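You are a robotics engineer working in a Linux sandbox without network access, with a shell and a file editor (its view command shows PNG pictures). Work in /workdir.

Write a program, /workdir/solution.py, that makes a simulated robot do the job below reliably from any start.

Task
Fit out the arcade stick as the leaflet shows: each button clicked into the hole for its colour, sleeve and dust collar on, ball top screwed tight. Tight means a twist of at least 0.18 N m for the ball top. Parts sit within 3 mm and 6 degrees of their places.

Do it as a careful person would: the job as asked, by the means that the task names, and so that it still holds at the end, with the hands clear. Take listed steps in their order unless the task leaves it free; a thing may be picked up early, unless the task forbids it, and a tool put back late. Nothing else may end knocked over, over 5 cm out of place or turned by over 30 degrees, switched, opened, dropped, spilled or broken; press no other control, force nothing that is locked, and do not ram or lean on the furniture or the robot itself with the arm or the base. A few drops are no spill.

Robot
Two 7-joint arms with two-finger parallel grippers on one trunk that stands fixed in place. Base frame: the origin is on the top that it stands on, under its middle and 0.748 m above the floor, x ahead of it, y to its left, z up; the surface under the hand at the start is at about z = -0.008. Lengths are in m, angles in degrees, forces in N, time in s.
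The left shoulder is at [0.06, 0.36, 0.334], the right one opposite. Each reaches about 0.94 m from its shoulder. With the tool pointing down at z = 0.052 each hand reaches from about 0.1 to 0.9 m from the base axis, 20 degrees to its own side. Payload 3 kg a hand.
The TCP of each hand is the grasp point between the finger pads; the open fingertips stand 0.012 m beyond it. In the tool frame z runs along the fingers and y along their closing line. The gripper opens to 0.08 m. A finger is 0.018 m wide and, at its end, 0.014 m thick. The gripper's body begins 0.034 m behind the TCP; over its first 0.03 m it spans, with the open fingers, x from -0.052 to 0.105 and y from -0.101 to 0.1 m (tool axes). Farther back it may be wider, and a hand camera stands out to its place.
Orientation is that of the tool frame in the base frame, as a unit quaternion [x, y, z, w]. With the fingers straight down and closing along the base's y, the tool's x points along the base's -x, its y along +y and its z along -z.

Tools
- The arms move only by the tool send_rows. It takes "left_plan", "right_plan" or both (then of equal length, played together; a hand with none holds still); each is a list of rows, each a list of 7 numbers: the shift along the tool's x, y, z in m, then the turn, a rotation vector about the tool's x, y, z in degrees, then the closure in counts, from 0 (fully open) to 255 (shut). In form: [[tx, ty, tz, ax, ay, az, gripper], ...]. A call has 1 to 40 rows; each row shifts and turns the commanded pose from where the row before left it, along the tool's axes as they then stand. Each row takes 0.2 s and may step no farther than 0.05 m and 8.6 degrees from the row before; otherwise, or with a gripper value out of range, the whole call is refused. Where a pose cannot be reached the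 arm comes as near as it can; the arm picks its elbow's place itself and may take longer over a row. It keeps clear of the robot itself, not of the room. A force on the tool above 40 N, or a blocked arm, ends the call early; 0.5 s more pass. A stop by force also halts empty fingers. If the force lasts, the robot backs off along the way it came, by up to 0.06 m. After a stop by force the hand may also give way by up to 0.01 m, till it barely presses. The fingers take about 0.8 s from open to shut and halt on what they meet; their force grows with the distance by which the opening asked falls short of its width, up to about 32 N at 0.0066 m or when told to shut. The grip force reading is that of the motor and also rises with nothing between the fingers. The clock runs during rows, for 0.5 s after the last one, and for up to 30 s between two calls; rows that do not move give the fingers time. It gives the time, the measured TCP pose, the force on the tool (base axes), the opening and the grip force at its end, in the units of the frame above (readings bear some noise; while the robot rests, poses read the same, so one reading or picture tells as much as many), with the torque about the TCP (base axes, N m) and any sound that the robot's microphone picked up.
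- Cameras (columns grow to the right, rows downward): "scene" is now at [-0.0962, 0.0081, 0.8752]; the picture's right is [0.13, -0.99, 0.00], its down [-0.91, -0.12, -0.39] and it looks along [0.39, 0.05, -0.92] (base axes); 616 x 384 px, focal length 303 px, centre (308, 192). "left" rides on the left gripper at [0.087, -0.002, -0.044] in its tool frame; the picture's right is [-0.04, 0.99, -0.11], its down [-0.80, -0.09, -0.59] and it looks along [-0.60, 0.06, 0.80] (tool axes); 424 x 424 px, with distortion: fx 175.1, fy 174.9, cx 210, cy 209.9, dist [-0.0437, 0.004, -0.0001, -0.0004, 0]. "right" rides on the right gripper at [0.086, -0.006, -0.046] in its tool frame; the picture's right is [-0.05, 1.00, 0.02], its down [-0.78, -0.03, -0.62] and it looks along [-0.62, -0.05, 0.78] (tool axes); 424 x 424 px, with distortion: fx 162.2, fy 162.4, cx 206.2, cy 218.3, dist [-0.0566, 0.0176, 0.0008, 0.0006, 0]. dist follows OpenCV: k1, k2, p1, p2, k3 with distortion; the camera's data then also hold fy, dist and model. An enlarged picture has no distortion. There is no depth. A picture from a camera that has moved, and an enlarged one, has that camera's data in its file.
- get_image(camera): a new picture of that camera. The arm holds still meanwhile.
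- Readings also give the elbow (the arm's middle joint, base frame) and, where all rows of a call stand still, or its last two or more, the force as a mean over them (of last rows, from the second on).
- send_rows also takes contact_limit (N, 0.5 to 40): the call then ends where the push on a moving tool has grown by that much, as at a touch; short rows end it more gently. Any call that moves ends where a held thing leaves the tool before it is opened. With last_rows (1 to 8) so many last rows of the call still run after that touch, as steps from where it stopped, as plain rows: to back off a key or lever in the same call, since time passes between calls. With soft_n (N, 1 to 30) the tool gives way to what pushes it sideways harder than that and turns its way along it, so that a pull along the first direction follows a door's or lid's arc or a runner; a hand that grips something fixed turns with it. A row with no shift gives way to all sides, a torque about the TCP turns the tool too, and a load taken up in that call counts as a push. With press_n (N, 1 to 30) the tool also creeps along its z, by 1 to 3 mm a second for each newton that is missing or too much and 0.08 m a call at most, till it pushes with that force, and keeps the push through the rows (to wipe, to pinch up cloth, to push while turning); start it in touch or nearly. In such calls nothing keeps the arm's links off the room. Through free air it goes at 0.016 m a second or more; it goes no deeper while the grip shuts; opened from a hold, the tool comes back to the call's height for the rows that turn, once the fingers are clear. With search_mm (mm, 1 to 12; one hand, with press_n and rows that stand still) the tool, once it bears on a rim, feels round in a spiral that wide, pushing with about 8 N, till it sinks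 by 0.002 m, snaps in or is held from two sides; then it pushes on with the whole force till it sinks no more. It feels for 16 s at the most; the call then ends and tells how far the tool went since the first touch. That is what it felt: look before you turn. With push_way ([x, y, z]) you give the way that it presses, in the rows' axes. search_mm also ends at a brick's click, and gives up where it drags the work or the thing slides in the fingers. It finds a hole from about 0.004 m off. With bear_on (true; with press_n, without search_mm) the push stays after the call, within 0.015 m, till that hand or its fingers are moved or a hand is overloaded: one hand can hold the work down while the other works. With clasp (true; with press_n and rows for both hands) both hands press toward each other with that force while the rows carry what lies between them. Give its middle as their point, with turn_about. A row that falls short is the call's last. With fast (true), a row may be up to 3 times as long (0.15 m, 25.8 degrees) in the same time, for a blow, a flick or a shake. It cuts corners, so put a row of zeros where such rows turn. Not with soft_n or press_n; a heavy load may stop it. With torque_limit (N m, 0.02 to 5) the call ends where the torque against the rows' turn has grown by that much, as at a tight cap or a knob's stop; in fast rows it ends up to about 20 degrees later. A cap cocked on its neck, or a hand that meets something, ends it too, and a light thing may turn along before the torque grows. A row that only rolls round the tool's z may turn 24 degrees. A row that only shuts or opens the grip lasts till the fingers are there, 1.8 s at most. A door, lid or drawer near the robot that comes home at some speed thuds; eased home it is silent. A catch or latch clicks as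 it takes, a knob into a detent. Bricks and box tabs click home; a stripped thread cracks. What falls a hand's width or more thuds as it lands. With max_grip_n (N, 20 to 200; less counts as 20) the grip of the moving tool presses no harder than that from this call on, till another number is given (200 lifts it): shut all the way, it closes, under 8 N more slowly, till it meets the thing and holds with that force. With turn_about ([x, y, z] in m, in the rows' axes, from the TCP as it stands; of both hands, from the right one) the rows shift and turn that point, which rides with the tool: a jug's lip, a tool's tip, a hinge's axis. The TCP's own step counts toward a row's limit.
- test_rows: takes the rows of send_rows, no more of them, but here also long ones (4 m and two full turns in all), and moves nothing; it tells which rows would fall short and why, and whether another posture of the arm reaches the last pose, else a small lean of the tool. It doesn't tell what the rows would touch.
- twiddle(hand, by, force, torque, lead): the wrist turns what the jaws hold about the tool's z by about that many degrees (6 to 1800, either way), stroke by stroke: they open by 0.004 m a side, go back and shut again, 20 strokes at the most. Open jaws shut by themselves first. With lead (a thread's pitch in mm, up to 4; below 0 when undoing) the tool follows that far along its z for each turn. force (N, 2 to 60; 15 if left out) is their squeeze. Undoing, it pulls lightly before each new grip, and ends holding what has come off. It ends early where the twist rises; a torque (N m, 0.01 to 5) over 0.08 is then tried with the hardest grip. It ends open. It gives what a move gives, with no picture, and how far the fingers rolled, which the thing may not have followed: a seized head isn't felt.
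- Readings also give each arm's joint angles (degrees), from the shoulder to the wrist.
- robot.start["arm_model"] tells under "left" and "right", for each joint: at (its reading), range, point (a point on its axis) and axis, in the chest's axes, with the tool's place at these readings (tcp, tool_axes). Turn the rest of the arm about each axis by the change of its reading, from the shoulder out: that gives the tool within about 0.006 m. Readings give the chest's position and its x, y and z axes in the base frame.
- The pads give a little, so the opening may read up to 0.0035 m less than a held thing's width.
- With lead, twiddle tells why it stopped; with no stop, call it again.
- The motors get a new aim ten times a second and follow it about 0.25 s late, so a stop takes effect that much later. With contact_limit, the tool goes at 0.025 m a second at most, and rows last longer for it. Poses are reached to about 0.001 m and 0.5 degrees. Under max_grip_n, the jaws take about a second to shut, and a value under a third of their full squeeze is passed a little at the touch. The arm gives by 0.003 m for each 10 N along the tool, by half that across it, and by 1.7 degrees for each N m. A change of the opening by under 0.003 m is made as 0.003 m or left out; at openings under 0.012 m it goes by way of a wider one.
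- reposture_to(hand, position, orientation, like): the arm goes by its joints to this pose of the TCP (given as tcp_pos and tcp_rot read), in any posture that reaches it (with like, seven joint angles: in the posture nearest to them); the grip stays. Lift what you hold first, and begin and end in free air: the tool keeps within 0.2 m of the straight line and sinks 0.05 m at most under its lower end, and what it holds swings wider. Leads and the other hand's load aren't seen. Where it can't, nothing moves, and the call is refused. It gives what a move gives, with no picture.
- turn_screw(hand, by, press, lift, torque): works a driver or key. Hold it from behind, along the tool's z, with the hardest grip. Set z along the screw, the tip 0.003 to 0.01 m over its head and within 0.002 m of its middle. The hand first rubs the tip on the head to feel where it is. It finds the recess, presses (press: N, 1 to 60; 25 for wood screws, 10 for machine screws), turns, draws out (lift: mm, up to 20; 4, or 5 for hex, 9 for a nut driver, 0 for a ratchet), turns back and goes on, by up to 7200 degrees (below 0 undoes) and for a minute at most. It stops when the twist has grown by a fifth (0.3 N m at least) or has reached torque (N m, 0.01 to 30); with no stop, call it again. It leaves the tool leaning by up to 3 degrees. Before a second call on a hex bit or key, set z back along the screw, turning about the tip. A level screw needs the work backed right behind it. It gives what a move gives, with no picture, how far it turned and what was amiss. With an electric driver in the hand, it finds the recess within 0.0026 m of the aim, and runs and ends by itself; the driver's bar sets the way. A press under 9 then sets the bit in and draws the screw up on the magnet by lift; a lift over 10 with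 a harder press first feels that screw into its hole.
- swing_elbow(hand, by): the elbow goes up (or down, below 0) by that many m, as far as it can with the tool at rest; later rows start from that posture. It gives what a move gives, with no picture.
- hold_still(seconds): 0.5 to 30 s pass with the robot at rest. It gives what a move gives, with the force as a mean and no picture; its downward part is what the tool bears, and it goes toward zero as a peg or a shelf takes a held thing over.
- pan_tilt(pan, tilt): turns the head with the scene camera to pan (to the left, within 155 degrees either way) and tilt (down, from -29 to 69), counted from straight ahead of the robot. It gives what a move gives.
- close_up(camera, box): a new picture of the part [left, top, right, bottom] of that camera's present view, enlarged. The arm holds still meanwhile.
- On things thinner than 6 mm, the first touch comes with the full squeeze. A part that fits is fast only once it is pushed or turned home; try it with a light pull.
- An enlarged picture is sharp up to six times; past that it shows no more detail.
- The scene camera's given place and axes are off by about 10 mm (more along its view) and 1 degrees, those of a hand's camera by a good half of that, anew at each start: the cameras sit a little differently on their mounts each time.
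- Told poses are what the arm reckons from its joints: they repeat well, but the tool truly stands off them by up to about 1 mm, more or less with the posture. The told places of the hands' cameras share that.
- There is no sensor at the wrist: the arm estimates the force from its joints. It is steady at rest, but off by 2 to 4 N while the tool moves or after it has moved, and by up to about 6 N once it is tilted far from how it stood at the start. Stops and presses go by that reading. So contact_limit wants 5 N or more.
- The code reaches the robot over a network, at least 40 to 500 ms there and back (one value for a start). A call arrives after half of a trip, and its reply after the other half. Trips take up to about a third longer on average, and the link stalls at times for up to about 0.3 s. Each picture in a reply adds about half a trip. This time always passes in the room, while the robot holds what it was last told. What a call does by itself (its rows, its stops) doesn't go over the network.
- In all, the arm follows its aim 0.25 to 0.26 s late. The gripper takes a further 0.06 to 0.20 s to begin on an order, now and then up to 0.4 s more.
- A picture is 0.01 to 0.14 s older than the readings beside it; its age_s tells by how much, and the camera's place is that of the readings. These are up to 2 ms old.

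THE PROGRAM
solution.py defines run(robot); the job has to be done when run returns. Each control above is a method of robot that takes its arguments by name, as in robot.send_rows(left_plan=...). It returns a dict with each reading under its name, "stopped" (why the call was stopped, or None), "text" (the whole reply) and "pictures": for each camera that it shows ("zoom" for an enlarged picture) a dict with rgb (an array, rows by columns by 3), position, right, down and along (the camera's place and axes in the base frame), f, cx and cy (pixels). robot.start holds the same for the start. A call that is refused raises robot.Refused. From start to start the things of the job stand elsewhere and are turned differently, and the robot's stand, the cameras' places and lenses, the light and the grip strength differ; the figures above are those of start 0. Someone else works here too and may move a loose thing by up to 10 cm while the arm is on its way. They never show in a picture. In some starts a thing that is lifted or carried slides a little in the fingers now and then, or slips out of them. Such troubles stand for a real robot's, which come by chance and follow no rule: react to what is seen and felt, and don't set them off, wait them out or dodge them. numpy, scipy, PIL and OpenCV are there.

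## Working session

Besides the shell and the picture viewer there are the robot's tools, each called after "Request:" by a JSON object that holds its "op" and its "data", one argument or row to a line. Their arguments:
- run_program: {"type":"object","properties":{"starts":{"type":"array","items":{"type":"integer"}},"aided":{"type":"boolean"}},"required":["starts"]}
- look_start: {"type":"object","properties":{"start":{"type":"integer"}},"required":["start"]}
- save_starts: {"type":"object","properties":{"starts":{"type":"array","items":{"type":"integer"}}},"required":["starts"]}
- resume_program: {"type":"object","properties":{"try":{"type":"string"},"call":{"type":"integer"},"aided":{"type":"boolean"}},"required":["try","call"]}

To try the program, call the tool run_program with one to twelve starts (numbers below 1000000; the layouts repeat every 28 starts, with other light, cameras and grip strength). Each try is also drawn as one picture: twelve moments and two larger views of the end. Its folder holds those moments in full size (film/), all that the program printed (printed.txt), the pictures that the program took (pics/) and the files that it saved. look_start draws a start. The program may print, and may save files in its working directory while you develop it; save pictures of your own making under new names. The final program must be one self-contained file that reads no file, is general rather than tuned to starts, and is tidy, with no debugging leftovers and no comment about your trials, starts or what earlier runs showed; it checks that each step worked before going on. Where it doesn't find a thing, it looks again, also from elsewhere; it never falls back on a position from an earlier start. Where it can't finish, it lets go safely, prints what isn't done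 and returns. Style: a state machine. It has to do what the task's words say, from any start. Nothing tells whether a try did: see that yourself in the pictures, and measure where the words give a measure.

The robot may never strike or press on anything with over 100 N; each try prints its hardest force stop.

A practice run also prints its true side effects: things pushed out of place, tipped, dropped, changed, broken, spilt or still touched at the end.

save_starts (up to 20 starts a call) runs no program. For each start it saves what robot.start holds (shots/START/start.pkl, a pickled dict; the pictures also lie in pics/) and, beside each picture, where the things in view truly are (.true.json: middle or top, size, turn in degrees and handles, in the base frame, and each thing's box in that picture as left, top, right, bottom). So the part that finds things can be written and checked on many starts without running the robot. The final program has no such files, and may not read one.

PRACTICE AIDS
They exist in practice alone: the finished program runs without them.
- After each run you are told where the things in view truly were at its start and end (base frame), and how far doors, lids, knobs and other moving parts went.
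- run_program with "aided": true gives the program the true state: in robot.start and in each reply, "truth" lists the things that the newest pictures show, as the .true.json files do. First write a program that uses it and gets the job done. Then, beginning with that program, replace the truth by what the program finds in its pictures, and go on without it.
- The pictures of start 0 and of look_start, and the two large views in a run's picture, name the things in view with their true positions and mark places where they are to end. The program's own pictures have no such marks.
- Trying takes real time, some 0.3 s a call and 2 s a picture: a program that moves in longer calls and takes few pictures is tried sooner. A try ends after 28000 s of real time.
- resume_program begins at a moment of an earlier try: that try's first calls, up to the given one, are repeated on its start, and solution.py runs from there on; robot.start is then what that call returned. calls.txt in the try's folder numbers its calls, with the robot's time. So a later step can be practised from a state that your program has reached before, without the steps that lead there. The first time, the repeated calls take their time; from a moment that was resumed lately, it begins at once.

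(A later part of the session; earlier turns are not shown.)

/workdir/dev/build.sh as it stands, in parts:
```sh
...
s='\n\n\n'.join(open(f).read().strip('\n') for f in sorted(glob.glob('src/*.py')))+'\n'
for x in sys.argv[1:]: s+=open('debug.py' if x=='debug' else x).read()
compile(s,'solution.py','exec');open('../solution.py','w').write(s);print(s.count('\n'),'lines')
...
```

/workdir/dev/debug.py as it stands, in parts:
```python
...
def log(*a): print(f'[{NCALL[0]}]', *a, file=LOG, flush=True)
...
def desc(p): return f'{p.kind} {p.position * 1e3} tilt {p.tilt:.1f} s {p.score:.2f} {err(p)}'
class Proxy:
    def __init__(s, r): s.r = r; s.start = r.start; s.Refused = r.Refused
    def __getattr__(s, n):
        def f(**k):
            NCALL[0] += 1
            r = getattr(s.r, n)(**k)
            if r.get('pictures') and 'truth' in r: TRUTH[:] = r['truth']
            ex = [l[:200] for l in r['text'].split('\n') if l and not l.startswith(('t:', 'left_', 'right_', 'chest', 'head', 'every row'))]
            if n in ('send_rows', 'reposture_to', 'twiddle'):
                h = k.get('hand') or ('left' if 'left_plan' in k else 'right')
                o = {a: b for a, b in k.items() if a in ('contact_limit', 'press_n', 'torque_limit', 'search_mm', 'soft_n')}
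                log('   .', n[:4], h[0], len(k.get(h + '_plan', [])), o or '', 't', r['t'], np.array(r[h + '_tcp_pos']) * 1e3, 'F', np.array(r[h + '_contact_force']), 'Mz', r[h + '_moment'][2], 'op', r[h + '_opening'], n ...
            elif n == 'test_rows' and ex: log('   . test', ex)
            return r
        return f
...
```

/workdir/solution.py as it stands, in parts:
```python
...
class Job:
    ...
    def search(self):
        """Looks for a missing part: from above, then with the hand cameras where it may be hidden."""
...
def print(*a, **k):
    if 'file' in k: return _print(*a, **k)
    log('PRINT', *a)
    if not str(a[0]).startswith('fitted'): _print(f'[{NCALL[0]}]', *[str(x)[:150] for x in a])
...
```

```bash
cd /workdir/runs/014_start3; awk '/STATE -> choose/{c++} c>=1' log.txt | head -120 | cut -c1-200
```

```text
[64] STATE -> choose cpu 8.0
[64] STATE -> approach cpu 1.5
[64]   stance Step(kind='yellow button', hole=3) right cost 3.5 pitch 0 yaw 15 [ 459.7 -132.8   20.3]
[65]    . repo r 0  t 98.1 [ 459.4 -132.8  101.6] F [-1.   1.   0.7] Mz 0.09 op 0.0801 [  7  12  21 145 -11  24  22]  
[66]    . send r 1  t 99.3 [ 459.4 -132.8  101.5] F [-1.1  0.9  0.9] Mz 0.09 op 0.0489   ["right joints allow a turn about the tool's z of: [100.0, -270.0]"]
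[67]   found yellow button [ 459.3 -132.8    8.6] tilt 0.0 s 0.95 err [-0.7  0.2  0.6] truetilt 0
[68] STATE -> grasp cpu 0.3
[69]    . send r 1  t 100.4 [ 459.5 -132.8  101.5] F [-1.   1.3  0.4] Mz 0.08 op 0.0489   ["right joints allow a turn about the tool's z of: [100.0, -270.0]"]
[70]    . send r 6  t 102.2 [ 459.2 -132.7   40.7] F [-1.3 -0.1 -0.1] Mz 0.13 op 0.0489   ["right joints allow a turn about the tool's z of: [150.0, -270.0]"]
[71]    . send r 7 {'contact_limit': 6} t 104.2 [ 459.4 -132.7   20.5] F [-1.6 -0.7 -0.2] Mz 0.13 op 0.0489   ["right joints allow a turn about the tool's z of: [150.0, -270.0]"]
[72]    . send r 1  t 105.2 [ 459.4 -133.    21.2] F [-1.  -0.8 -0.7] Mz 0.1 op 0.0335   ["right joints allow a turn about the tool's z of: [150.0, -270.0]"]
[73]    . send r 2  t 106.2 [ 459.4 -133.    21.2] F [-1.  -0.8 -0.6] Mz 0.1 op 0.0335   ["right joints allow a turn about the tool's z of: [150.0, -270.0]"]
[74]    . send r 7  t 108.1 [ 459.4 -132.6  101.4] F [-1.3  1.  -0.4] Mz -0.16 op 0.0335   ["right joints allow a turn about the tool's z of: [100.0, -270.0]"]
[74] STATE -> carry cpu 0.0
[75]   fit check_grip yellow button [ 459.1 -132.9   89.6] tilt 0.5 s 0.90 err [0.1 0.1 1.6] truetilt 1 moved [ 0.2 -0.4 -0.8]
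[75]   fit check_grip yellow button [ 458.8 -133.    89.8] tilt 0.6 s 0.87 err [-0.2  0.   1.8] truetilt 1 moved [ 0.6 -0.4 -1. ]
[76]    . send r 9  t 111.0 [311.  -65.6 101.5] F [ 0.2 -1.  -2.4] Mz -0.02 op 0.0335   ["right joints allow a turn about the tool's z of: [80.0, -280.0]"]
[77] STATE -> insert cpu 0.3
[77]   stance Step(kind='yellow button', hole=3) right cost 2.5 pitch 0 yaw 20 [310.7 -66.3  64.2]
[78]   fit look_at_case case s 0.92 moved [ 0.3 -0.3  0. ] 0.03
[79]   fit check_grip yellow button [310.8 -66.3  89.3] tilt 0.2 s 0.94 err [-0.2 -0.3  1.3] truetilt 0 moved [ 0.1 -0.4  0.4]
[79]   fit check_grip yellow button [310.7 -66.3  89.4] tilt 0.7 s 0.95 err [-0.3 -0.3  1.4] truetilt 0 moved [ 0.2 -0.4  0.3]
[80]    . send r 1  t 112.2 [311.2 -65.7 100.3] F [-0.1 -0.5 -2.2] Mz 0.03 op 0.0335   ["right joints allow a turn about the tool's z of: [80.0, -280.0]"]
[81]    . send r 5 {'contact_limit': 10} t 113.8 [311.2 -66.9  77.6] F [-1.3  0.8 -1. ] Mz 0.13 op 0.0335   ["right joints allow a turn about the tool's z of: [90.0, -290.0]"]
[82]    . send r 1 {'contact_limit': 10} t 114.5 [311.3 -65.8  78.8] F [-1.   0.2 -1.5] Mz 0.13 op 0.0335   ["right joints allow a turn about the tool's z of: [90.0, -290.0]"]
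[83]    . send r 1 {'contact_limit': 10} t 115.3 [311.  -65.7  77.7] F [-1.2  0.7 -1. ] Mz 0.15 op 0.0335   ["right joints allow a turn about the tool's z of: [90.0, -290.0]"]
[84]   fit check_grip yellow button [310.7 -66.3  65.6] tilt 0.2 s 0.95 err [-0.3 -0.3  0.6] truetilt 0 moved [ 0.   0.2 -0.1]
[84]   fit check_grip yellow button [310.6 -66.3  65.7] tilt 0.7 s 0.95 err [-0.4 -0.3  0.7] truetilt 0 moved [ 0.1  0.2 -0.1]
[85]    . send r 1  t 116.3 [311.  -66.7  76.7] F [-1.1  0.9 -0.8] Mz 0.14 op 0.0335   ["right joints allow a turn about the tool's z of: [90.0, -290.0]"]
[86]    . send r 1 {'contact_limit': 10} t 117.0 [311.3 -67.   75.1] F [-1.4  0.9 -0.5] Mz 0.22 op 0.0335   ["right joints allow a turn about the tool's z of: [90.0, -290.0]"]
[87]    . send r 1 {'contact_limit': 10} t 117.8 [310.2 -65.6  75.1] F [-1.1  0.6 -0.7] Mz 0.2 op 0.0335   ["right joints allow a turn about the tool's z of: [90.0, -290.0]"]
[88]    . send r 1 {'contact_limit': 10} t 118.6 [311.1 -66.9  74.4] F [-1.8  0.5 -1.7] Mz 0.14 op 0.0335   ["right joints allow a turn about the tool's z of: [90.0, -290.0]"]
[89]    . send r 9 {'contact_limit': 6} t 121.0 [311. -66.  65.] F [-2.4  0.8 -0.1] Mz 0.17 op 0.0335   ["right joints allow a turn about the tool's z of: [140.0, -290.0]"]
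[90]    . send r 1  t 122.0 [311. -66.  65.] F [-2.3  1.3 -0.3] Mz 0.15 op 0.0416   ["right joints allow a turn about the tool's z of: [140.0, -290.0]"]
[91]    . send r 4  t 123.3 [310.9 -65.9 100. ] F [ 0.2  0.3 -1.2] Mz 0.08 op 0.0416   ["right joints allow a turn about the tool's z of: [80.0, -280.0]"]
[91] STATE -> check_seat cpu 0.2
[92]   fit sees_at yellow button [310.2 -67.1  43.2] tilt 0.8 s 0.81 err [ 0.2 -0.1  1.2] truetilt 0 moved [-0.6 -0.3  0. ]
[92] STATE -> press cpu 0.0
[93]    . send r 1  t 124.7 [310.9 -65.8  99.8] F [ 0.   0.2 -1.2] Mz 0.08 op 0.0   ["right joints allow a turn about the tool's z of: [80.0, -280.0]"]
[94]    . send r 2  t 125.9 [311.1 -66.5  99.8] F [-1.3  1.   0.5] Mz 0.03 op 0.0   ["right joints allow a turn about the tool's z of: [90.0, -270.0]"]
[96]    . send r 4 {'contact_limit': 10} t 127.6 [310.  -67.1  73. ] F [-0.1 -0.4  0.6] Mz 0.15 op 0.0   ["right joints allow a turn about the tool's z of: [100.0, -280.0]"]
[97]    . send r 6 {'contact_limit': 6} t 129.5 [310.8 -67.3  68.7] F [-0.7 -0.3  1.9] Mz 0.19 op 0.0  stopped in row 6 (right hand): the force on the tool changed by as much as was asked; the command
[98]    . send r 10 {'press_n': 28} t 130.5 [310.5 -67.6  67.7] F [ 0.5 -1.2  0.5] Mz 0.2 op 0.0  stopped in row 3 (right hand): the force on the tool passed its limit at 44 N (the readings are from a
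[99]    . send r 4  t 131.9 [310.8 -66.6  99.6] F [-1.5 -1.7 -1. ] Mz -0.2 op 0.0   ["right joints allow a turn about the tool's z of: [90.0, -270.0]", 'stops so far: 1, the hardest at 44 N']
[99] STATE -> tick_off cpu 0.2
[99] PRINT fitted: yellow button
[99] STATE -> choose cpu 0.0
[99] STATE -> approach cpu 1.1
[99]   stance Step(kind='green button', hole=2) right cost 3.1 pitch 0 yaw -120 [416.8 238.   20.3]
[100]    . repo r 0  t 135.4 [351.5  59.1 117.6] F [-2.3 -1.2 -1.1] Mz -0.05 op 0.0 [ 20  18  32 136 -12  29 -40]  ['stops so far: 1, the hardest at 44 N']
[101]    . repo r 0  t 137.7 [388.  159.8 118.9] F [-1.2 -0.6  1.4] Mz 0.08 op 0.0 [  30   32   29  114  -18   39 -104]  ['stops so far: 1, the hardest at 44 N']
[102]    . repo r 0  t 140.0 [416.2 238.2 101.9] F [-1.4 -0.9 -0.1] Mz -0.04 op 0.0 [  38   46   25   91  -24   49 -168]  ['stops so far: 1, the hardest at 44 N']
[103]    . send r 1  t 141.3 [417.3 238.2 101.7] F [-1.6 -0.6 -0.1] Mz -0.05 op 0.0489   ["right joints allow a turn about the tool's z of: [320.0, -50.0]", 'stops so far: 1, the hardest at 44 N']
[104]   found green button [415.8 237.    8.4] tilt 0.0 s 0.73 err [-0.2 -0.   0.4] truetilt 0
[105] STATE -> grasp cpu 0.7
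[106]    . send r 1  t 142.9 [415.3 236.4 101.1] F [-1.5  0.7 -0.4] Mz 0.02 op 0.0489   ["right joints allow a turn about the tool's z of: [320.0, -50.0]", 'stops so far: 1, the hardest at 44 N']
[107]    . send r 6  t 144.7 [414.9 237.5  40.8] F [-3.  -0.7  0.1] Mz 0.21 op 0.0489   ["right joints allow a turn about the tool's z of: [320.0, -50.0]", 'stops so far: 1, the hardest at 44 N']
[108]    . send r 7 {'contact_limit': 6} t 146.7 [416.8 236.1  20.2] F [-1.3  0.   0.8] Mz 0.28 op 0.0489   ["right joints allow a turn about the tool's z of: [320.0, -50.0]", 'stops so far: 1, the ha
[109]    . send r 1  t 148.2 [416.8 236.1  20.2] F [-1.5 -0.1  0.9] Mz 0.28 op 0.0335   ["right joints allow a turn about the tool's z of: [320.0, -50.0]", 'stops so far: 1, the hardest at 44 N']
[110]    . send r 2  t 149.2 [416.8 236.2  20.2] F [-1.6  0.   0.8] Mz 0.28 op 0.0335   ["right joints allow a turn about the tool's z of: [320.0, -50.0]", 'stops so far: 1, the hardest at 44 N']
[111]    . send r 7  t 151.2 [415.5 236.6 101.8] F [-1.6 -1.2 -0.8] Mz -0.03 op 0.0335   ["right joints allow a turn about the tool's z of: [320.0, -50.0]", 'stops so far: 1, the hardest at 44 N']
[111] STATE -> carry cpu 0.0
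[112]   fit check_grip green button [415.8 237.4  90.5] tilt 0.2 s 0.95 err [-0.2  0.4  0.5] truetilt 0 moved [ 0.7  1.1 -0.5]
[112]   fit check_grip green button [416.3 238.   91. ] tilt 0.7 s 0.94 err [0.3 1.  1. ] truetilt 0 moved [ 1.4  1.2 -1. ]
[113]    . send r 15  t 155.1 [329.7 -30.1 102.1] F [-2.1  0.2  0.9] Mz 0.0 op 0.0335   ["right joints allow a turn about the tool's z of: [310.0, -60.0]", 'stops so far: 1, the hardest at 44 N']
[114] STATE -> insert cpu 0.3
[114]   stance Step(kind='green button', hole=2) right cost 2.1 pitch 0 yaw -120 [329.2 -30.6  64.2]
[115]   fit look_at_case case s 0.81 moved [-0.5  0.5 -0. ] 0.02
[116]   fit check_grip green button [330.1 -28.8  90.8] tilt 0.2 s 0.94 err [0.1 1.2 0.8] truetilt 0 moved [ 0.4 -0.2  0.1]
[116]   fit check_grip green button [330.2 -28.6  91. ] tilt 0.9 s 0.94 err [0.2 1.4 1. ] truetilt 0 moved [ 0.7 -0.2 -0.1]
[117]    . send r 1  t 156.3 [328.8 -29.8 100.9] F [-2.1 -0.4  0.8] Mz 0.05 op 0.0335   ["right joints allow a turn about the tool's z of: [310.0, -60.0]", 'stops so far: 1, the hardest at 44 N']
[118]    . send r 5 {'contact_limit': 10} t 157.9 [328.  -30.7  76.5] F [-0.9  0.9  0.6] Mz 0.18 op 0.0335   ["right joints allow a turn about the tool's z of: [350.0, -70.0]", 'stops so far: 1, the h
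[119]    . send r 1 {'contact_limit': 10} t 158.7 [328.9 -30.6  77.7] F [-1.2  0.6  0.2] Mz 0.13 op 0.0335   ["right joints allow a turn about the tool's z of: [350.0, -60.0]", 'stops so far: 1, the h
[120]    . send r 1 {'contact_limit': 10} t 159.4 [329.1 -30.6  76.7] F [-1.7  0.1  0.3] Mz 0.21 op 0.0335   ["right joints allow a turn about the tool's z of: [350.0, -60.0]", 'stops so far: 1, the h
[121]   fit check_grip green button [329.6 -29.2  65.7] tilt 0.7 s 0.81 err [-0.4  0.8  0.7] truetilt 0 moved [ 0.3  0.1 -0.3]
[121]   fit check_grip green button [329.7 -29.   65.9] tilt 1.2 s 0.82 err [-0.3  1.   0.9] truetilt 0 moved [ 0.5  0.1 -0.5]
[122]    . send r 1  t 160.6 [328.8 -30.9  75.6] F [-0.9 -0.4  0. ] Mz 0.21 op 0.0335   ["right joints allow a turn about the tool's z of: [350.0, -60.0]", 'stops so far: 1, the hardest at 44 N']
[123]    . send r 1 {'contact_limit': 10} t 161.3 [328.1 -30.7  73.8] F [-0.6 -0.8  0.5] Mz 0.22 op 0.0335   ["right joints allow a turn about the tool's z of: [350.0, -60.0]", 'stops so far: 1, the h
[124]    . send r 1 {'contact_limit': 10} t 162.1 [329.2 -30.4  73.9] F [-1.1 -1.   0.1] Mz 0.17 op 0.0335   ["right joints allow a turn about the tool's z of: [350.0, -70.0]", 'stops so far: 1, the h
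[125]    . send r 1 {'contact_limit': 10} t 162.9 [328.3 -30.7  73.6] F [-1.  -0.2 -1.5] Mz 0.13 op 0.0335   ["right joints allow a turn about the tool's z of: [350.0, -60.0]", 'stops so far: 1, the h
[126]    . send r 8 {'contact_limit': 6} t 165.1 [328.9 -30.   63.8] F [-1.3 -0.4  0. ] Mz 0.13 op 0.0335   ["right joints allow a turn about the tool's z of: [350.0, -70.0]", 'stops so far: 1, the ha
[127]    . send r 1  t 166.1 [328.8 -30.   64.2] F [-1.3 -0.9 -0.8] Mz 0.11 op 0.0416   ["right joints allow a turn about the tool's z of: [350.0, -70.0]", 'stops so far: 1, the hardest at 44 N']
[128]    . send r 4  t 167.5 [328.6 -31.1 100.1] F [-2.8  0.3 -0.9] Mz 0.04 op 0.0416   ["right joints allow a turn about the tool's z of: [310.0, -60.0]", 'stops so far: 1, the hardest at 44 N']
[128] STATE -> check_seat cpu 0.2
[129]   fit sees_at green button [329.6 -28.9  43.7] tilt 0.5 s 0.74 err [-0.4  1.1  1.7] truetilt 0 moved [0.5 0.3 0.6]
[129] STATE -> press cpu 0.0
[130]    . send r 1  t 168.8 [328.7 -31.1 100. ] F [-2.6  0.2 -1.1] Mz 0.04 op 0.0   ["right joints allow a turn about the tool's z of: [310.0, -60.0]", 'stops so far: 1, the hardest at 44 N']
[132]    . send r 4 {'contact_limit': 10} t 170.8 [329.3 -29.3  72.8] F [-1.   0.6  0.1] Mz 0.12 op 0.0   ["right joints allow a turn about the tool's z of: [350.0, -70.0]", 'stops so far: 1, the hard
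[133]    . send r 6 {'contact_limit': 6} t 172.7 [329.1 -28.7  68.8] F [-0.7  0.8  1.2] Mz -0.09 op 0.0  stopped in row 6 (right hand): the force on the tool changed by as much as was asked; the comma
[134]    . send r 10 {'press_n': 28} t 175.2 [329.  -28.7  67.6] F [-7.1 -4.5 28.7] Mz -0.02 op 0.0   ["right joints allow a turn about the tool's z of: [350.0, -70.0]", 'heard: snap', 'stops so far: 
[135]    . send r 4  t 176.6 [329.7 -30.1  91.1] F [-1.3 -1.4 -0.7] Mz 0.04 op 0.0   ["right joints allow a turn about the tool's z of: [350.0, -60.0]", 'stops so far: 1, the hardest at 44 N']
[136]    . send r 1  t 177.4 [328.5 -29.1  99.5] F [-1.8  0.  -1. ] Mz 0.0 op 0.0   ["right joints allow a turn about the tool's z of: [310.0, -60.0]", 'stops so far: 1, the hardest at 44 N']
[136] STATE -> tick_off cpu 0.2
[136] PRINT fitted: green button
[136] STATE -> choose cpu 0.0
[136] STATE -> approach cpu 1.7
[136]   stance Step(kind='blue button', hole=1) right cost 2.8 pitch 0 yaw -105 [307.8 264.5  20.3]
[137]    . repo r 0  t 180.8 [329.3 134.8 111. ] F [-1.1 -0.4 -0.9] Mz -0.03 op 0.0 [  26   27   34  124  -23   35 -173]  ['stops so far: 1, the hardest at 44 N']
[138]    . repo r 0  t 182.3 [307.5 264.4 101.2] F [-0.6 -1.4  0.1] Mz 0.14 op 0.0 [  41   44   32   97  -29   48 -170]  ['stops so far: 1, the hardest at 44 N']
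[139]    . send r 1  t 183.7 [307.6 264.2 101.3] F [-0.6 -1.5 -0.1] Mz 0.14 op 0.0491   ["right joints allow a turn about the tool's z of: [330.0, -50.0]", 'stops so far: 1, the hardest at 44 N']
[140]   found blue button [306.9 263.5   8.5] tilt 0.0 s 0.85 err [-0.1  0.5  0.5] truetilt 0
[141] STATE -> grasp cpu 0.7
[142]    . send r 1  t 185.4 [307.6 264.2 101.3] F [-0.6 -1.4 -0.1] Mz 0.13 op 0.0491   ["right joints allow a turn about the tool's z of: [330.0, -50.0]", 'stops so far: 1, the hardest at 44 N']
[143]    . send r 6  t 187.2 [306.6 263.3  40.9] F [1.  0.9 1.1] Mz 0.12 op 0.0491   ["right joints allow a turn about the tool's z of: [330.0, -50.0]", 'stops so far: 1, the hardest at 44 N']
[144]    . send r 7 {'contact_limit': 6} t 189.1 [306.8 263.3  21.2] F [-1.9 -0.9 -0.4] Mz 0.0 op 0.0491   ["right joints allow a turn about the tool's z of: [330.0, -50.0]", 'stops so far: 1, the har
[145]    . send r 1  t 190.5 [306.6 263.2  20.9] F [-2.  -0.9 -0.3] Mz 0.0 op 0.0   ["right joints allow a turn about the tool's z of: [330.0, -50.0]", 'stops so far: 1, the hardest at 44 N']
[146]    . send r 2  t 191.5 [306.7 263.2  21. ] F [-2.1 -1.  -0.3] Mz 0.0 op 0.0   ["right joints allow a turn about the tool's z of: [330.0, -50.0]", 'stops so far: 1, the hardest at 44 N']
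[146] PRINT grasp: the fingers didn't get the blue button
[147]    . send r 2  t 192.5 [306.7 263.2  21. ] F [-1.9 -0.9 -0.3] Mz 0.0 op 0.0   ["right joints allow a turn about the tool's z of: [330.0, -50.0]", 'stops so far: 1, the hardest at 44 N']
[148]    . send r 9  t 194.8 [306.9 263.  100.2] F [-2.1 -0.3 -0.2] Mz -0.07 op 0.0   ["right joints allow a turn about the tool's z of: [330.0, -50.0]", 'stops so far: 1, the hardest at 44 N']
[148] STATE -> search cpu 0.0
[149]    . repo r 0  t 197.2 [500.7  36.8 263.6] F [-2.8 -0.9 -1.5] Mz 0.11 op 0.0 [  31   19   17  102  -18   73 -115]  ['stops so far: 1, the hardest at 44 N']
[150]    . repo r 0  t 199.2 [ 490.4 -205.7  435.3] F [-0.5  0.3 -2. ] Mz 0.11 op 0.0 [ 19  -5   4 107  -6  98 -60]  ['stops so far: 1, the hardest at 44 N']
[151]    . repo r 0  t 201.7 [ 449.8 -280.2  549.9] F [-0.5  1.6  0.8] Mz 0.09 op 0.0 [ 11 -27   0 114   0  93  12]  ['stops so far: 1, the hardest at 44 N']
[161]   found sleeve [125.5 171.7   7.1] tilt 0.0 s 0.96 err [-0.5  0.7  0.1] truetilt 0
[161]   found collar [470.  132.5  -0.6] tilt 0.0 s 0.92 err [-0.   0.5  0.4] truetilt 0
[161]   found blue button [160.9 -23.5   8. ] tilt 0.0 s 0.91 err [-0.1 -0.5  0. ] truetilt 0
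[161]   found red button [119.6  30.8   8. ] tilt 0.0 s 0.90 err [-0.4 -0.2  0. ] truetilt 0
[161]   found ball top [428.2 -53.   10.9] tilt 0.0 s 0.88 err [-0.8 -0.  -0.1] truetilt 0
[161]   found yellow button [ 76.9 -59.5   8. ] tilt 0.0 s 0.85 err [-0.1 -0.5  0. ] truetilt 0
```

```bash
cd /workdir/dev; python3 - <<'E'
s=open('debug.py').read()
s=s.replace("('t:', 'left_', 'right_', 'chest', 'head', 'every row')","('t:', 'left_', 'right_', 'chest', 'head', 'every row', 'left joints allow', 'right joints allow', 'stops so far', 'stopped in')")
s=s.replace("r['stopped'] or '', ex or '')","short(r['stopped']), ex or '')")
s=s.replace("class Proxy:","def short(s):\n    import re\n    return re.sub(r'\\(.*?\\)|stopped in |the force on the tool |; the commanded.*', '', s or '')\nclass Proxy:")
open('debug.py','w').write(s)
E
cat > lg.sh <<'E'
#!/bin/bash
# lg.sh run from to
f=$(ls -d /workdir/runs/$1*/log.txt | head -1)
awk -v a=$2 -v b=$3 '{n=substr($1,2)+0} n>=a && n<=b' $f | sed -e "s/\[\"\(left\|right\) joints allow[^]]*\]\"//; s/, 'stops so far[^']*'//; s/\['stops so far[^']*'\]//; s/the force on the tool //; s/(the readings are from after the stop)//; s/; the commanded.*one//; s/  */ /g" | cut -c1-${4:-190}
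E
chmod +x lg.sh; ./lg.sh 014 161 168; echo; ./lg.sh 014 332 357
```

```text
[161] found sleeve [125.5 171.7 7.1] tilt 0.0 s 0.96 err [-0.5 0.7 0.1] truetilt 0
[161] found collar [470. 132.5 -0.6] tilt 0.0 s 0.92 err [-0. 0.5 0.4] truetilt 0
[161] found blue button [160.9 -23.5 8. ] tilt 0.0 s 0.91 err [-0.1 -0.5 0. ] truetilt 0
[161] found red button [119.6 30.8 8. ] tilt 0.0 s 0.90 err [-0.4 -0.2 0. ] truetilt 0
[161] found ball top [428.2 -53. 10.9] tilt 0.0 s 0.88 err [-0.8 -0. -0.1] truetilt 0
[161] found yellow button [ 76.9 -59.5 8. ] tilt 0.0 s 0.85 err [-0.1 -0.5 0. ] truetilt 0
[161] found blue button [367. 277.5 8. ] tilt 0.0 s 0.84 err [1. 1.5 0. ] truetilt 0
[161] found green button [ 415.3 -260.6 8. ] tilt 0.0 s 0.82 err [ 0.3 -0.6 0. ] truetilt 0
[161] found red button [ 290.4 -208.3 8. ] tilt 0.0 s 0.77 err [ 0.4 -0.3 0. ] truetilt 0
[161] STATE -> choose cpu 4.7
[161] STATE -> approach cpu 1.8
[161] stance Step(kind='blue button', hole=1) right cost 2.7 pitch 0 yaw -120 [367. 277.5 20.3]
[162] . repo r 0 t 211.8 [ 535.3 -177.9 451.3] F [-0.2 0.3 0.6] Mz 0.05 op 0.0 [ 21 -4 -7 105 18 89 -49] 
[163] . repo r 0 t 214.1 [539.2 53.7 284.2] F [-1.4 -0.2 0.5] Mz 0.1 op 0.0 [ 35 21 6 97 1 69 -108] 
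[164] . repo r 0 t 216.3 [367. 277.9 101.9] F [ 0.5 -0.8 0.6] Mz 0.05 op 0.0 [ 51 46 16 87 -15 50 -167] 
[165] . send r 1 t 217.7 [366.9 277.3 101.6] F [-0.8 -0.6 -0.1] Mz 0.03 op 0.0486 ]
[166] found blue button [365.9 276.5 8.7] tilt 0.0 s 0.92 err [-0.1 0.5 0.7] truetilt 0
[167] STATE -> grasp cpu 1.0
[168] . send r 1 t 219.1 [366.1 276.4 101.6] F [-0.3 -0.7 -0.4] Mz 0.0 op 0.0486 ]

[332] . repo l 0 t 419.1 [188.3 -78.6 139.5] F [1.6 1.1 1.3] Mz -0.09 op 0.0338 [ 5 26 66 135 -23 52 -104] 
[333] . repo l 0 t 421.0 [293.2 25.5 100.6] F [ 0.5 -0.1 0.1] Mz -0.24 op 0.0338 [ 8 9 42 151 29 29 -126] 
[334] STATE -> insert cpu 1.0
[334] stance Step(kind='yellow button', hole=5) left cost 6.3 pitch -20 yaw -150 [293.5 25.3 66.6]
[335] fit look_at_case case s 0.92 moved [ 0.2 -0.1 0.1] 0.05
[336] fit check_grip yellow button [293.8 25.9 88.8] tilt 0.3 s 0.93 err [0.8 0.9 0.8] truetilt 0 moved [-0.1 0.1 -0.3]
[336] fit check_grip yellow button [293.5 25.7 88.8] tilt 4.2 s 0.98 err [0.5 0.7 0.8] truetilt 0 moved [-0.4 0.1 -0.2]
[337] . send l 1 t 422.2 [294.1 25.2 99.6] F [ 0.6 -1.4 -1.1] Mz -0.18 op 0.0338 ]
[338] . send l 5 {'contact_limit': 10} t 423.8 [293.8 25.2 77.8] F [ 1.5 -0.4 -0.6] Mz -0.22 op 0.0338 ]
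[339] fit check_grip yellow button [294.4 26. 65.7] tilt 0.4 s 0.86 err [0.4 1. 0.7] truetilt 1 moved [ 0.2 -0.3 0.2]
[339] fit check_grip yellow button [294.2 25.9 65.6] tilt 4.6 s 0.93 err [0.2 0.9 0.6] truetilt 1 moved [ 0. -0.3 0.4]
[340] . send l 1 t 424.8 [293.7 24.4 77. ] F [ 0.6 0.4 -0.9] Mz -0.11 op 0.0338 ]
[341] . send l 1 {'contact_limit': 10} t 425.5 [293.9 25.4 75.4] F [0.7 0.1 0.1] Mz -0.1 op 0.0338 ]
[342] . send l 1 {'contact_limit': 10} t 426.3 [293.7 24.5 75.4] F [ 0.8 -0.2 -0.8] Mz -0.18 op 0.0338 ]
[343] . send l 1 {'contact_limit': 10} t 427.2 [293.8 25.5 74.2] F [ 1.4 0.8 -0.1] Mz -0.19 op 0.0338 ]
[344] . send l 7 {'contact_limit': 6} t 429.0 [294.2 25.3 71.3] F [0.9 0.1 0.2] Mz -0.15 op 0.0338 stopped in row 6 (left hand): changed by as much as was asked; the commanded pose now lies 
[345] . send l 3 {'press_n': 8, 'search_mm': 3} t 431.3 [294.2 26.2 60.9] F [ 1.6 -1.3 0. ] Mz -0.23 op 0.0338 stopped in row 3 (left hand): passed its limit at 40 N ']
[346] . send l 1 t 432.8 [294.2 26.1 60.9] F [ 1.8 -1.3 0.5] Mz -0.27 op 0.0419 ]
[347] . send l 5 t 434.4 [293.1 25.4 100.5] F [ 1. 0.4 -0.3] Mz -0.23 op 0.0419 ]
[347] STATE -> check_seat cpu 0.2
[348] fit sees_at yellow button [294.9 25.9 42.9] tilt 0.8 s 0.72 err [-0.1 0.9 0.9] truetilt 0 moved [ 0.6 0.2 -0.4]
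[348] STATE -> press cpu 0.0
[349] . send l 1 t 435.7 [293. 25.2 100.8] F [ 0.8 0.3 -0.3] Mz -0.23 op 0.0 ]
[350] . send l 5 t 437.5 [292.8 25. 201.3] F [ 0.4 -0.5 -0.3] Mz -0.21 op 0.0 ]
[351] . send l 4 t 438.9 [294.8 25.8 200.6] F [0.9 0. 0.6] Mz -0.23 op 0.0 ]
[352] . send l 5 t 440.5 [295.4 25.4 100.2] F [2.8 1.3 1.9] Mz -0.07 op 0.0 ]
[354] . send l 4 {'contact_limit': 10} t 442.3 [293.1 26.6 72.3] F [ 0.8 0.2 -0.3] Mz -0.14 op 0.0 ]
[355] . send l 6 {'contact_limit': 6} t 444.1 [294.7 25.1 68.6] F [ 1.6 -0.1 0.4] Mz -0.14 op 0.0 stopped in row 6 (left hand): changed by as much as was asked; the commanded pose now lies o
[356] . send l 10 {'press_n': 28} t 445.1 [294.5 25.2 67.9] F [1.4 0.7 0.1] Mz -0.17 op 0.0 stopped in row 3 (left hand): passed its limit at 80 N ']
[357] . send l 4 t 445.8 [294.3 25.2 67.4] F [1.5 0.6 1.1] Mz -0.1 op 0.0 stopped in row 1 (left hand): passed its limit at 48 N ']
[357] PRINT press: stopped in row 1 (left hand): passed its limit at 48 N 
```

```bash
cd /workdir/runs/014_start3; grep -n "press_n" -B2 log.txt | sed -e "s/\[\"\(left\|right\) joints allow[^]]*\]\"//; s/, 'stops so far[^']*'//; s/\['stops so far[^']*'\]//; s/the force on the tool //; s/(the readings are from after the stop)//; s/; the commanded.*one//; s/  */ /g" | cut -c1-200; ls pics | head -100 | tr '\n' ' ' | cut -c1-600
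```

```text
105-[96] . send r 4 {'contact_limit': 10} t 127.6 [310. -67.1 73. ] F [-0.1 -0.4 0.6] Mz 0.15 op 0.0 ]
106-[97] . send r 6 {'contact_limit': 6} t 129.5 [310.8 -67.3 68.7] F [-0.7 -0.3 1.9] Mz 0.19 op 0.0 stopped in row 6 (right hand): changed by as much as was asked; the commanded pose now lies on the 
107:[98] . send r 10 {'press_n': 28} t 130.5 [310.5 -67.6 67.7] F [ 0.5 -1.2 0.5] Mz 0.2 op 0.0 stopped in row 3 (right hand): passed its limit at 44 N ']
--
152-[132] . send r 4 {'contact_limit': 10} t 170.8 [329.3 -29.3 72.8] F [-1. 0.6 0.1] Mz 0.12 op 0.0 ]
153-[133] . send r 6 {'contact_limit': 6} t 172.7 [329.1 -28.7 68.8] F [-0.7 0.8 1.2] Mz -0.09 op 0.0 stopped in row 6 (right hand): changed by as much as was asked; the commanded pose now lies on the
154:[134] . send r 10 {'press_n': 28} t 175.2 [329. -28.7 67.6] F [-7.1 -4.5 28.7] Mz -0.02 op 0.0 , 'heard: snap']
--
231-[196] . send r 4 {'contact_limit': 10} t 249.5 [336.8 11.5 72.5] F [-0.7 0.6 0. ] Mz 0.14 op 0.0 ]
232-[197] . send r 6 {'contact_limit': 6} t 251.4 [336.2 12.4 68.9] F [-2. 0. -0.2] Mz 0.07 op 0.0 stopped in row 6 (right hand): changed by as much as was asked; the commanded pose now lies on the ro
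233:[198] . send r 10 {'press_n': 28} t 254.0 [336.5 12.3 67.6] F [ -9.2 -10.2 30.7] Mz 0.06 op 0.0 , 'heard: snap']
--
282-[236] . send l 4 {'contact_limit': 10} t 300.0 [331.8 55. 73.1] F [0.8 0.9 0.7] Mz -0.09 op 0.0 ]
283-[237] . send l 6 {'contact_limit': 6} t 301.8 [331.3 54.3 68.5] F [ 0.4 -0.3 2. ] Mz -0.08 op 0.0 stopped in row 6 (left hand): changed by as much as was asked; the commanded pose now lies on the 
284:[238] . send l 10 {'press_n': 28} t 304.4 [331.4 54.1 67.2] F [-5.3 4.4 28.3] Mz 0.04 op 0.0 , 'heard: snap']
--
330-[272] . send l 4 {'contact_limit': 10} t 341.4 [269.7 -52.7 72.3] F [0.2 0.6 1.8] Mz -0.11 op 0.0 ]
331-[273] . send l 6 {'contact_limit': 6} t 343.2 [268.3 -53.1 68.4] F [0.1 0.9 4.5] Mz -0.24 op 0.0 ]
332:[274] . send l 10 {'press_n': 28} t 345.7 [268.2 -53. 67.2] F [-5.4 7.6 28.8] Mz -0.14 op 0.0 , 'heard: snap']
--
379-[310] . send r 4 {'contact_limit': 10} t 387.3 [286.7 -15.5 72.4] F [-0.7 -0.6 1.6] Mz 0.03 op 0.0 ]
380-[311] . send r 6 {'contact_limit': 6} t 389.2 [287.1 -15.9 69. ] F [-0.7 -0.9 1.8] Mz 0.03 op 0.0 stopped in row 6 (right hand): changed by as much as was asked; the commanded pose now lies on the
381:[312] . send r 10 {'press_n': 28} t 391.8 [286.8 -16.2 67.6] F [-1.3 -7.7 27.4] Mz 0.01 op 0.0 , 'heard: snap']
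--
422-[343] . send l 1 {'contact_limit': 10} t 427.2 [293.8 25.5 74.2] F [ 1.4 0.8 -0.1] Mz -0.19 op 0.0338 ]
423-[344] . send l 7 {'contact_limit': 6} t 429.0 [294.2 25.3 71.3] F [0.9 0.1 0.2] Mz -0.15 op 0.0338 stopped in row 6 (left hand): changed by as much as was asked; the commanded pose now lies on the
424:[345] . send l 3 {'press_n': 8, 'search_mm': 3} t 431.3 [294.2 26.2 60.9] F [ 1.6 -1.3 0. ] Mz -0.23 op 0.0338 stopped in row 3 (left hand): passed its limit at 40 N ']
--
434-[354] . send l 4 {'contact_limit': 10} t 442.3 [293.1 26.6 72.3] F [ 0.8 0.2 -0.3] Mz -0.14 op 0.0 ]
435-[355] . send l 6 {'contact_limit': 6} t 444.1 [294.7 25.1 68.6] F [ 1.6 -0.1 0.4] Mz -0.14 op 0.0 stopped in row 6 (left hand): changed by as much as was asked; the commanded pose now lies on the 
436:[356] . send l 10 {'press_n': 28} t 445.1 [294.5 25.2 67.9] F [1.4 0.7 0.1] Mz -0.17 op 0.0 stopped in row 3 (left hand): passed its limit at 80 N ']
000_left.json 000_left.png 000_right.json 000_right.png 000_scene.json 000_scene.png 007_scene.json 007_scene.png 008_zoom.json 008_zoom.png 009_zoom.json 009_zoom.png 010_zoom.json 010_zoom.png 011_zoom.json 011_zoom.png 012_zoom.json 012_zoom.png 013_zoom.json 013_zoom.png 014_zoom.json 014_zoom.png 015_zoom.json 015_zoom.png 016_zoom.json 016_zoom.png 020_zoom.json 020_zoom.png 023_zoom.json 023_zoom.png 027_zoom.json 027_zoom.png 032_zoom.json 032_zoom.png 036_zoom.json 036_zoom.png 038_zoom.json 038_zoom.png 043_zoom.json 043_zoom.png 051_zoom.json 051_zoom.png 053_zoom.json 053_zoom.png 
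```

```bash
cd /workdir; cat > dev/exp/e20.py <<'E'
import numpy as np
def run(robot):
    h='right'
    def go(dz,n=1,**k):
        r=robot.send_rows(**{h+'_plan':[[0,0,dz,0,0,0,255]]*n},**k)
        ex=[l[:100] for l in r['text'].split('\n') if l and not l.startswith(('t:','left','right','chest','head'))]
        print(dz*1e3,n,r['t'],np.round(np.array(r[h+'_tcp_pos'])*1e3,1),r[h+'_contact_force'],ex)
        return r
    for i in range(14): go(0.0007)
    go(-0.002,6)
E
cp dev/exp/e20.py solution.py; sed -n 95,99p runs/014_start3/calls.txt | cut -c1-400
```

```text
95 126.0 s test_rows
96 127.6 s send_rows
97 129.5 s send_rows
98 130.5 s send_rows
99 131.9 s send_rows
```

Request:
{"op": "resume_program", "data": {
  "try": "014_start3",
  "call": 97
}}

```text
start 3: the program ran to its end; ended at 143 s after 15 calls; force stops 1, the hardest at 40 N; side effects: the hand isn't clear of as button0; picture: runs/015_start3/film.png
truly, at the start (base frame, m): arcade stick case middle [0.311, 0.057, 0.038], turned -101.0 degrees; shaft sleeve middle [0.126, 0.171, 0.007], turned 100.0 degrees; dust collar middle [0.47, 0.132, -0.001], turned 45.0 degrees; red arcade button middle [0.12, 0.031, 0.008], turned -16.0 degrees; blue arcade button middle [0.161, -0.023, 0.008], turned 110.0 degrees; green arcade button middle [0.416, 0.237, 0.008], turned 36.0 degrees; yellow arcade button middle [0.46, -0.133, 0.008], turned -176.0 degrees; green arcade button middle [0.415, -0.26, 0.008], turned 162.0 degrees; yellow arcade button middle [0.077, -0.059, 0.008], turned -99.0 degrees; red arcade button middle [0.29, -0.208, 0.008], turned 152.0 degrees; blue arcade button middle [0.307, 0.263, 0.008], turned -151.0 degrees; ball top middle [0.429,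 -0.053, 0.011], turned -14.0 degrees; arcade stick leaflet middle [0.619, 0.051, 0.12], turned -91.0 degrees; dust filter middle [0.384, -0.335, -0.003], turned -90.0 degrees; white fan middle [0.378, -0.423, 0.001], turned -64.0 degrees; thumb nut middle [0.411, -0.472, 0.0], turned 128.0 degrees
truly, at the end (base frame, m): arcade stick case middle [0.311, 0.057, 0.038], turned -101.0 degrees; shaft sleeve middle [0.126, 0.171, 0.007], turned 100.0 degrees; dust collar middle [0.47, 0.132, -0.001], turned 45.0 degrees; red arcade button middle [0.12, 0.031, 0.008], turned -16.0 degrees; blue arcade button middle [0.161, -0.023, 0.008], turned 110.0 degrees; green arcade button middle [0.416, 0.237, 0.008], turned 36.0 degrees; yellow arcade button middle [0.311, -0.067, 0.041], turned -171.0 degrees; green arcade button middle [0.415, -0.26, 0.008], turned 162.0 degrees; yellow arcade button middle [0.077, -0.059, 0.008], turned -99.0 degrees; red arcade button middle [0.29, -0.208, 0.008], turned 152.0 degrees; blue arcade button middle [0.307, 0.263, 0.008], turned -151.0 degrees; ball top middle [0.429, -0.053, 0.011], turned -14.0 degrees; dust filter middle [0.293, -0.327, -0.003], turned -88.0 degrees; dust filter middle [0.218, -0.317, -0.003], turned -89.0 degrees; dust filter middle [0.384, -0.335, -0.003], turned -90.0 degrees; arcade stick leaflet middle [0.619, 0.051, 0.12], turned -91.0 degrees
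truly, parts that move: second window sash turns from 0 (shut) to 80 (open) degrees: 0 at the start, 0 to 0 on the way, 0 at the end
0.7 1 130.3 [310.8 -67.1  68.9] [0.0, -0.9, 2.8] []
0.7 1 131.1 [310.8 -67.1  68.9] [-0.8, -0.4, 4.5] []
0.7 1 131.9 [310.9 -67.   68.8] [-1.3, -2.3, 7.9] []
0.7 1 132.6 [310.9 -66.9  68.7] [-2.3, -2.8, 11.2] []
0.7 1 133.5 [310.9 -66.9  68.7] [-2.2, -2.9, 11.1] []
0.7 1 134.3 [310.8 -66.9  68.7] [-0.3, -3.8, 13.4] []
0.7 1 135.3 [310.6 -67.2  67.8] [-0.5, -0.7, -0.6] ['heard: snap', 'stops so far: 1, the hardest at 40 N', 'stopped in row 1 (right hand): the force on the tool passed its limit at 40 N (the readings are from']
0.7 1 136.1 [310.7 -67.1  67.7] [-1.9, -1.3, 3.4] ['stops so far: 1, the hardest at 40 N']
0.7 1 136.9 [310.6 -67.1  67.7] [-1.1, -1.2, 3.0] ['stops so far: 1, the hardest at 40 N']
0.7 1 137.7 [310.7 -67.   67.7] [-2.2, -2.2, 6.8] ['stops so far: 1, the hardest at 40 N']
0.7 1 138.4 [310.8 -66.9  67.7] [-3.0, -3.1, 11.0] ['stops so far: 1, the hardest at 40 N']
0.7 1 139.2 [310.9 -66.8  67.7] [-2.4, -3.0, 10.2] ['stops so far: 1, the hardest at 40 N']
0.7 1 140.0 [311.  -66.7  67.7] [-4.0, -4.3, 14.8] ['stops so far: 1, the hardest at 40 N']
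0.7 1 140.8 [311.1 -66.7  67.7] [-3.7, -4.7, 16.4] ['stops so far: 1, the hardest at 40 N']
-2.0 6 142.6 [310.9 -67.1  75. ] [-0.7, 0.3, -1.3] ['stops so far: 1, the hardest at 40 N']
```

```bash
cd /workdir; cat > dev/exp/e21.py <<'E'
import numpy as np
def run(robot):
    h='right'
    def go(dz,n=1,op=0,**k):
        r=robot.send_rows(**{h+'_plan':[[0,0,dz,0,0,0,255*(1-op/0.08)]]*n},**k)
        ex=[l[-150:-95] if l.startswith('stopped') else l[:60] for l in r['text'].split('\n') if l and not l.startswith(('t:','left','right','chest','head','stops so'))]
        print(dz*1e3,n,np.round(np.array(r[h+'_tcp_pos'])*1e3,1),r[h+'_contact_force'],r[h+'_opening'],ex,(r['stopped'] or '')[50:80])
        return r
    go(-0.003); go(0,op=0.033); go(0.0012,6,op=0.033); go(0); go(0,2)
    for i in range(7): go(0.0007,2)
    go(-0.002,4); go(0,op=0.033); go(-0.004,3,op=0.033)
    for op in (0,0.02,0.029):
        r=go(0,op=op)
        r=go((r[h+'_tcp_pos'][2]-(0.0677 if op<0.025 else 0.0613)-0.014)/3,3,op=op)
        go(0.005,4,op=op)
        go(-0.004,4,op=op)
E
cp dev/exp/e21.py solution.py
```

```text
(no output)
```

Request:
{"op": "resume_program", "data": {
  "try": "014_start3",
  "call": 97
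}}

```text
start 3: the program ran to its end; ended at 161 s after 27 calls; force stops 2, the hardest at 52 N; side effects: the hand isn't clear of as button0; picture: runs/016_start3/film.png
truly, at the start (base frame, m): arcade stick case middle [0.311, 0.057, 0.038], turned -101.0 degrees; shaft sleeve middle [0.126, 0.171, 0.007], turned 100.0 degrees; dust collar middle [0.47, 0.132, -0.001], turned 45.0 degrees; red arcade button middle [0.12, 0.031, 0.008], turned -16.0 degrees; blue arcade button middle [0.161, -0.023, 0.008], turned 110.0 degrees; green arcade button middle [0.416, 0.237, 0.008], turned 36.0 degrees; yellow arcade button middle [0.46, -0.133, 0.008], turned -176.0 degrees; green arcade button middle [0.415, -0.26, 0.008], turned 162.0 degrees; yellow arcade button middle [0.077, -0.059, 0.008], turned -99.0 degrees; red arcade button middle [0.29, -0.208, 0.008], turned 152.0 degrees; blue arcade button middle [0.307, 0.263, 0.008], turned -151.0 degrees; ball top middle [0.429, -0.053, 0.011], turned -14.0 degrees; arcade stick leaflet middle [0.619, 0.051, 0.12], turned -91.0 degrees; dust filter middle [0.384, -0.335, -0.003], turned -90.0 degrees; white fan middle [0.378, -0.423, 0.001], turned -64.0 degrees; thumb nut middle [0.411, -0.472, 0.0], turned 128.0 degrees
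truly, at the end (base frame, m): arcade stick case middle [0.311, 0.057, 0.038], turned -101.0 degrees; shaft sleeve middle [0.126, 0.171, 0.007], turned 100.0 degrees; dust collar middle [0.47, 0.132, -0.001], turned 45.0 degrees; red arcade button middle [0.12, 0.031, 0.008], turned -16.0 degrees; blue arcade button middle [0.161, -0.023, 0.008], turned 110.0 degrees; green arcade button middle [0.416, 0.237, 0.008], turned 36.0 degrees; yellow arcade button middle [0.311, -0.067, 0.041], turned -172.0 degrees; green arcade button middle [0.415, -0.26, 0.008], turned 162.0 degrees; yellow arcade button middle [0.077, -0.059, 0.008], turned -99.0 degrees; red arcade button middle [0.29, -0.208, 0.008], turned 152.0 degrees; blue arcade button middle [0.307, 0.263, 0.008], turned -151.0 degrees; ball top middle [0.429, -0.053, 0.011], turned -14.0 degrees; dust filter middle [0.293, -0.327, -0.003], turned -88.0 degrees; dust filter middle [0.218, -0.317, -0.003], turned -89.0 degrees; dust filter middle [0.384, -0.335, -0.003], turned -90.0 degrees; arcade stick leaflet middle [0.619, 0.051, 0.12], turned -91.0 degrees
-3.0 1 [310.6 -67.   71.4] [0.2, -0.6, -0.6] 0.0 [] 
0.0 1 [310.6 -67.1  71.4] [0.2, -0.5, -0.8] 0.033 [] 
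1.2 6 [310.5 -66.8  64.5] [0.1, -0.2, 0.6] 0.033 [] 
0.0 1 [310.5 -66.8  64.6] [0.3, -0.2, 1.0] 0.0244 [] 
0.0 2 [310.5 -66.8  64.6] [0.4, -0.2, 0.9] 0.0244 [] 
0.7 2 [310.6 -66.6  64.5] [-0.1, -0.8, 5.1] 0.0244 [] 
0.7 2 [310.7 -66.3  64.1] [-3.4, -2.3, 17.4] 0.0244 [] 
0.7 2 [310.8 -66.3  63.6] [-2.4, -3.3, 16.0] 0.0244 [] 
0.7 2 [310.4 -66.4  62.6] [-3.4, -1.6, 16.3] 0.0247 ['heard: snap'] 
0.7 2 [310.4 -66.4  62.6] [-3.0, -4.3, 20.7] 0.0247 [] 
0.7 2 [310.4 -66.3  62.6] [-3.9, -5.0, 24.2] 0.0247 [] 
0.7 2 [310.4 -66.3  62.5] [-5.2, -6.5, 31.1] 0.0247 [] 
-2.0 4 [310.5 -66.3  62.5] [0.8, 0.0, 1.8] 0.0247 [] 
0.0 1 [310.4 -66.4  62.6] [-0.1, -0.2, 1.5] 0.0325 [] 
-4.0 3 [310.3 -67.1  74.2] [-1.1, 0.7, -0.1] 0.0325 [] 
0.0 1 [310.3 -67.   74.7] [-1.7, 0.5, 0.2] 0.0 [] 
-2.3333333333333313 3 [311.  -66.6  82.1] [-1.1, 1.0, -0.2] 0.0 [] 
5.0 4 [310.6 -66.7  67.7] [-1.7, -0.2, -0.6] 0.0 [' row 4 (right hand): the force on the tool passed its l'] ol passed its limit at 40 N (t
-4.0 4 [311.  -67.3  83.3] [-1.1, -1.0, -1.6] 0.0 [] 
0.0 1 [311.  -67.2  83.2] [-1.2, -1.0, -1.5] 0.02 [] 
0.4999999999999999 3 [311.  -67.3  82.2] [-1.3, -1.1, -1.3] 0.02 [] 
5.0 4 [311.2 -67.2  67.3] [-4.6, -5.1, 18.7] 0.02 [] 
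-4.0 4 [310.8 -67.3  78. ] [-1.3, -1.2, -1.2] 0.02 [] 
0.0 1 [310.8 -67.3  77.9] [-1.4, -1.2, -1.3] 0.0291 [] 
0.8666666666666655 3 [310.9 -66.4  75.7] [-1.7, -0.9, -0.9] 0.0291 [] 
5.0 4 [310.7 -66.9  62.6] [-1.7, -0.2, 1.8] 0.0291 [' row 4 (right hand): the force on the tool passed its l'] ol passed its limit at 52 N (t
-4.0 4 [310.8 -67.2  78.1] [-0.4, -0.2, -0.7] 0.0291 []
```

```bash
cd /workdir; cat > dev/exp/e22.py <<'E'
import numpy as np, re
def run(robot):
    h='right'
    def go(dz,n=1,op=0,**k):
        return robot.send_rows(**{h+'_plan':[[0,0,dz,0,0,0,255*(1-op/0.08)]]*n},**k)
    def tell(r): 
        m=re.search(r'limit at (\d+)',r['stopped'] or '')
        return f"z {r[h+'_tcp_pos'][2]*1e3:.1f} F {r[h+'_contact_force'][2]} op {r[h+'_opening']} {'STOP '+m.group(1) if m else ''} {'snap' if 'snap' in r['text'] else ''}"
    go(-0.003); go(0,op=0.02); go(0.001,3,op=0.02)
    for i in range(6): print(tell(go(0.0007,2,op=0.02)))
    r=go(-0.004,5,op=0.02)
    for op in (0,0.008,0.015,0.02):
        r=go(0,op=op)
        for n in (4,3):
            r=go((r[h+'_tcp_pos'][2]-0.0677-0.018)/3,3,op=op)
            r=go((r[h+'_tcp_pos'][2]-0.0677-0.018)/3,3,op=op)
            r=go(0.027/n,n,op=op); print(op,n,tell(r))
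            r=go(-0.005,4,op=op)
E
cp dev/exp/e22.py solution.py
```

```text
(no output)
```

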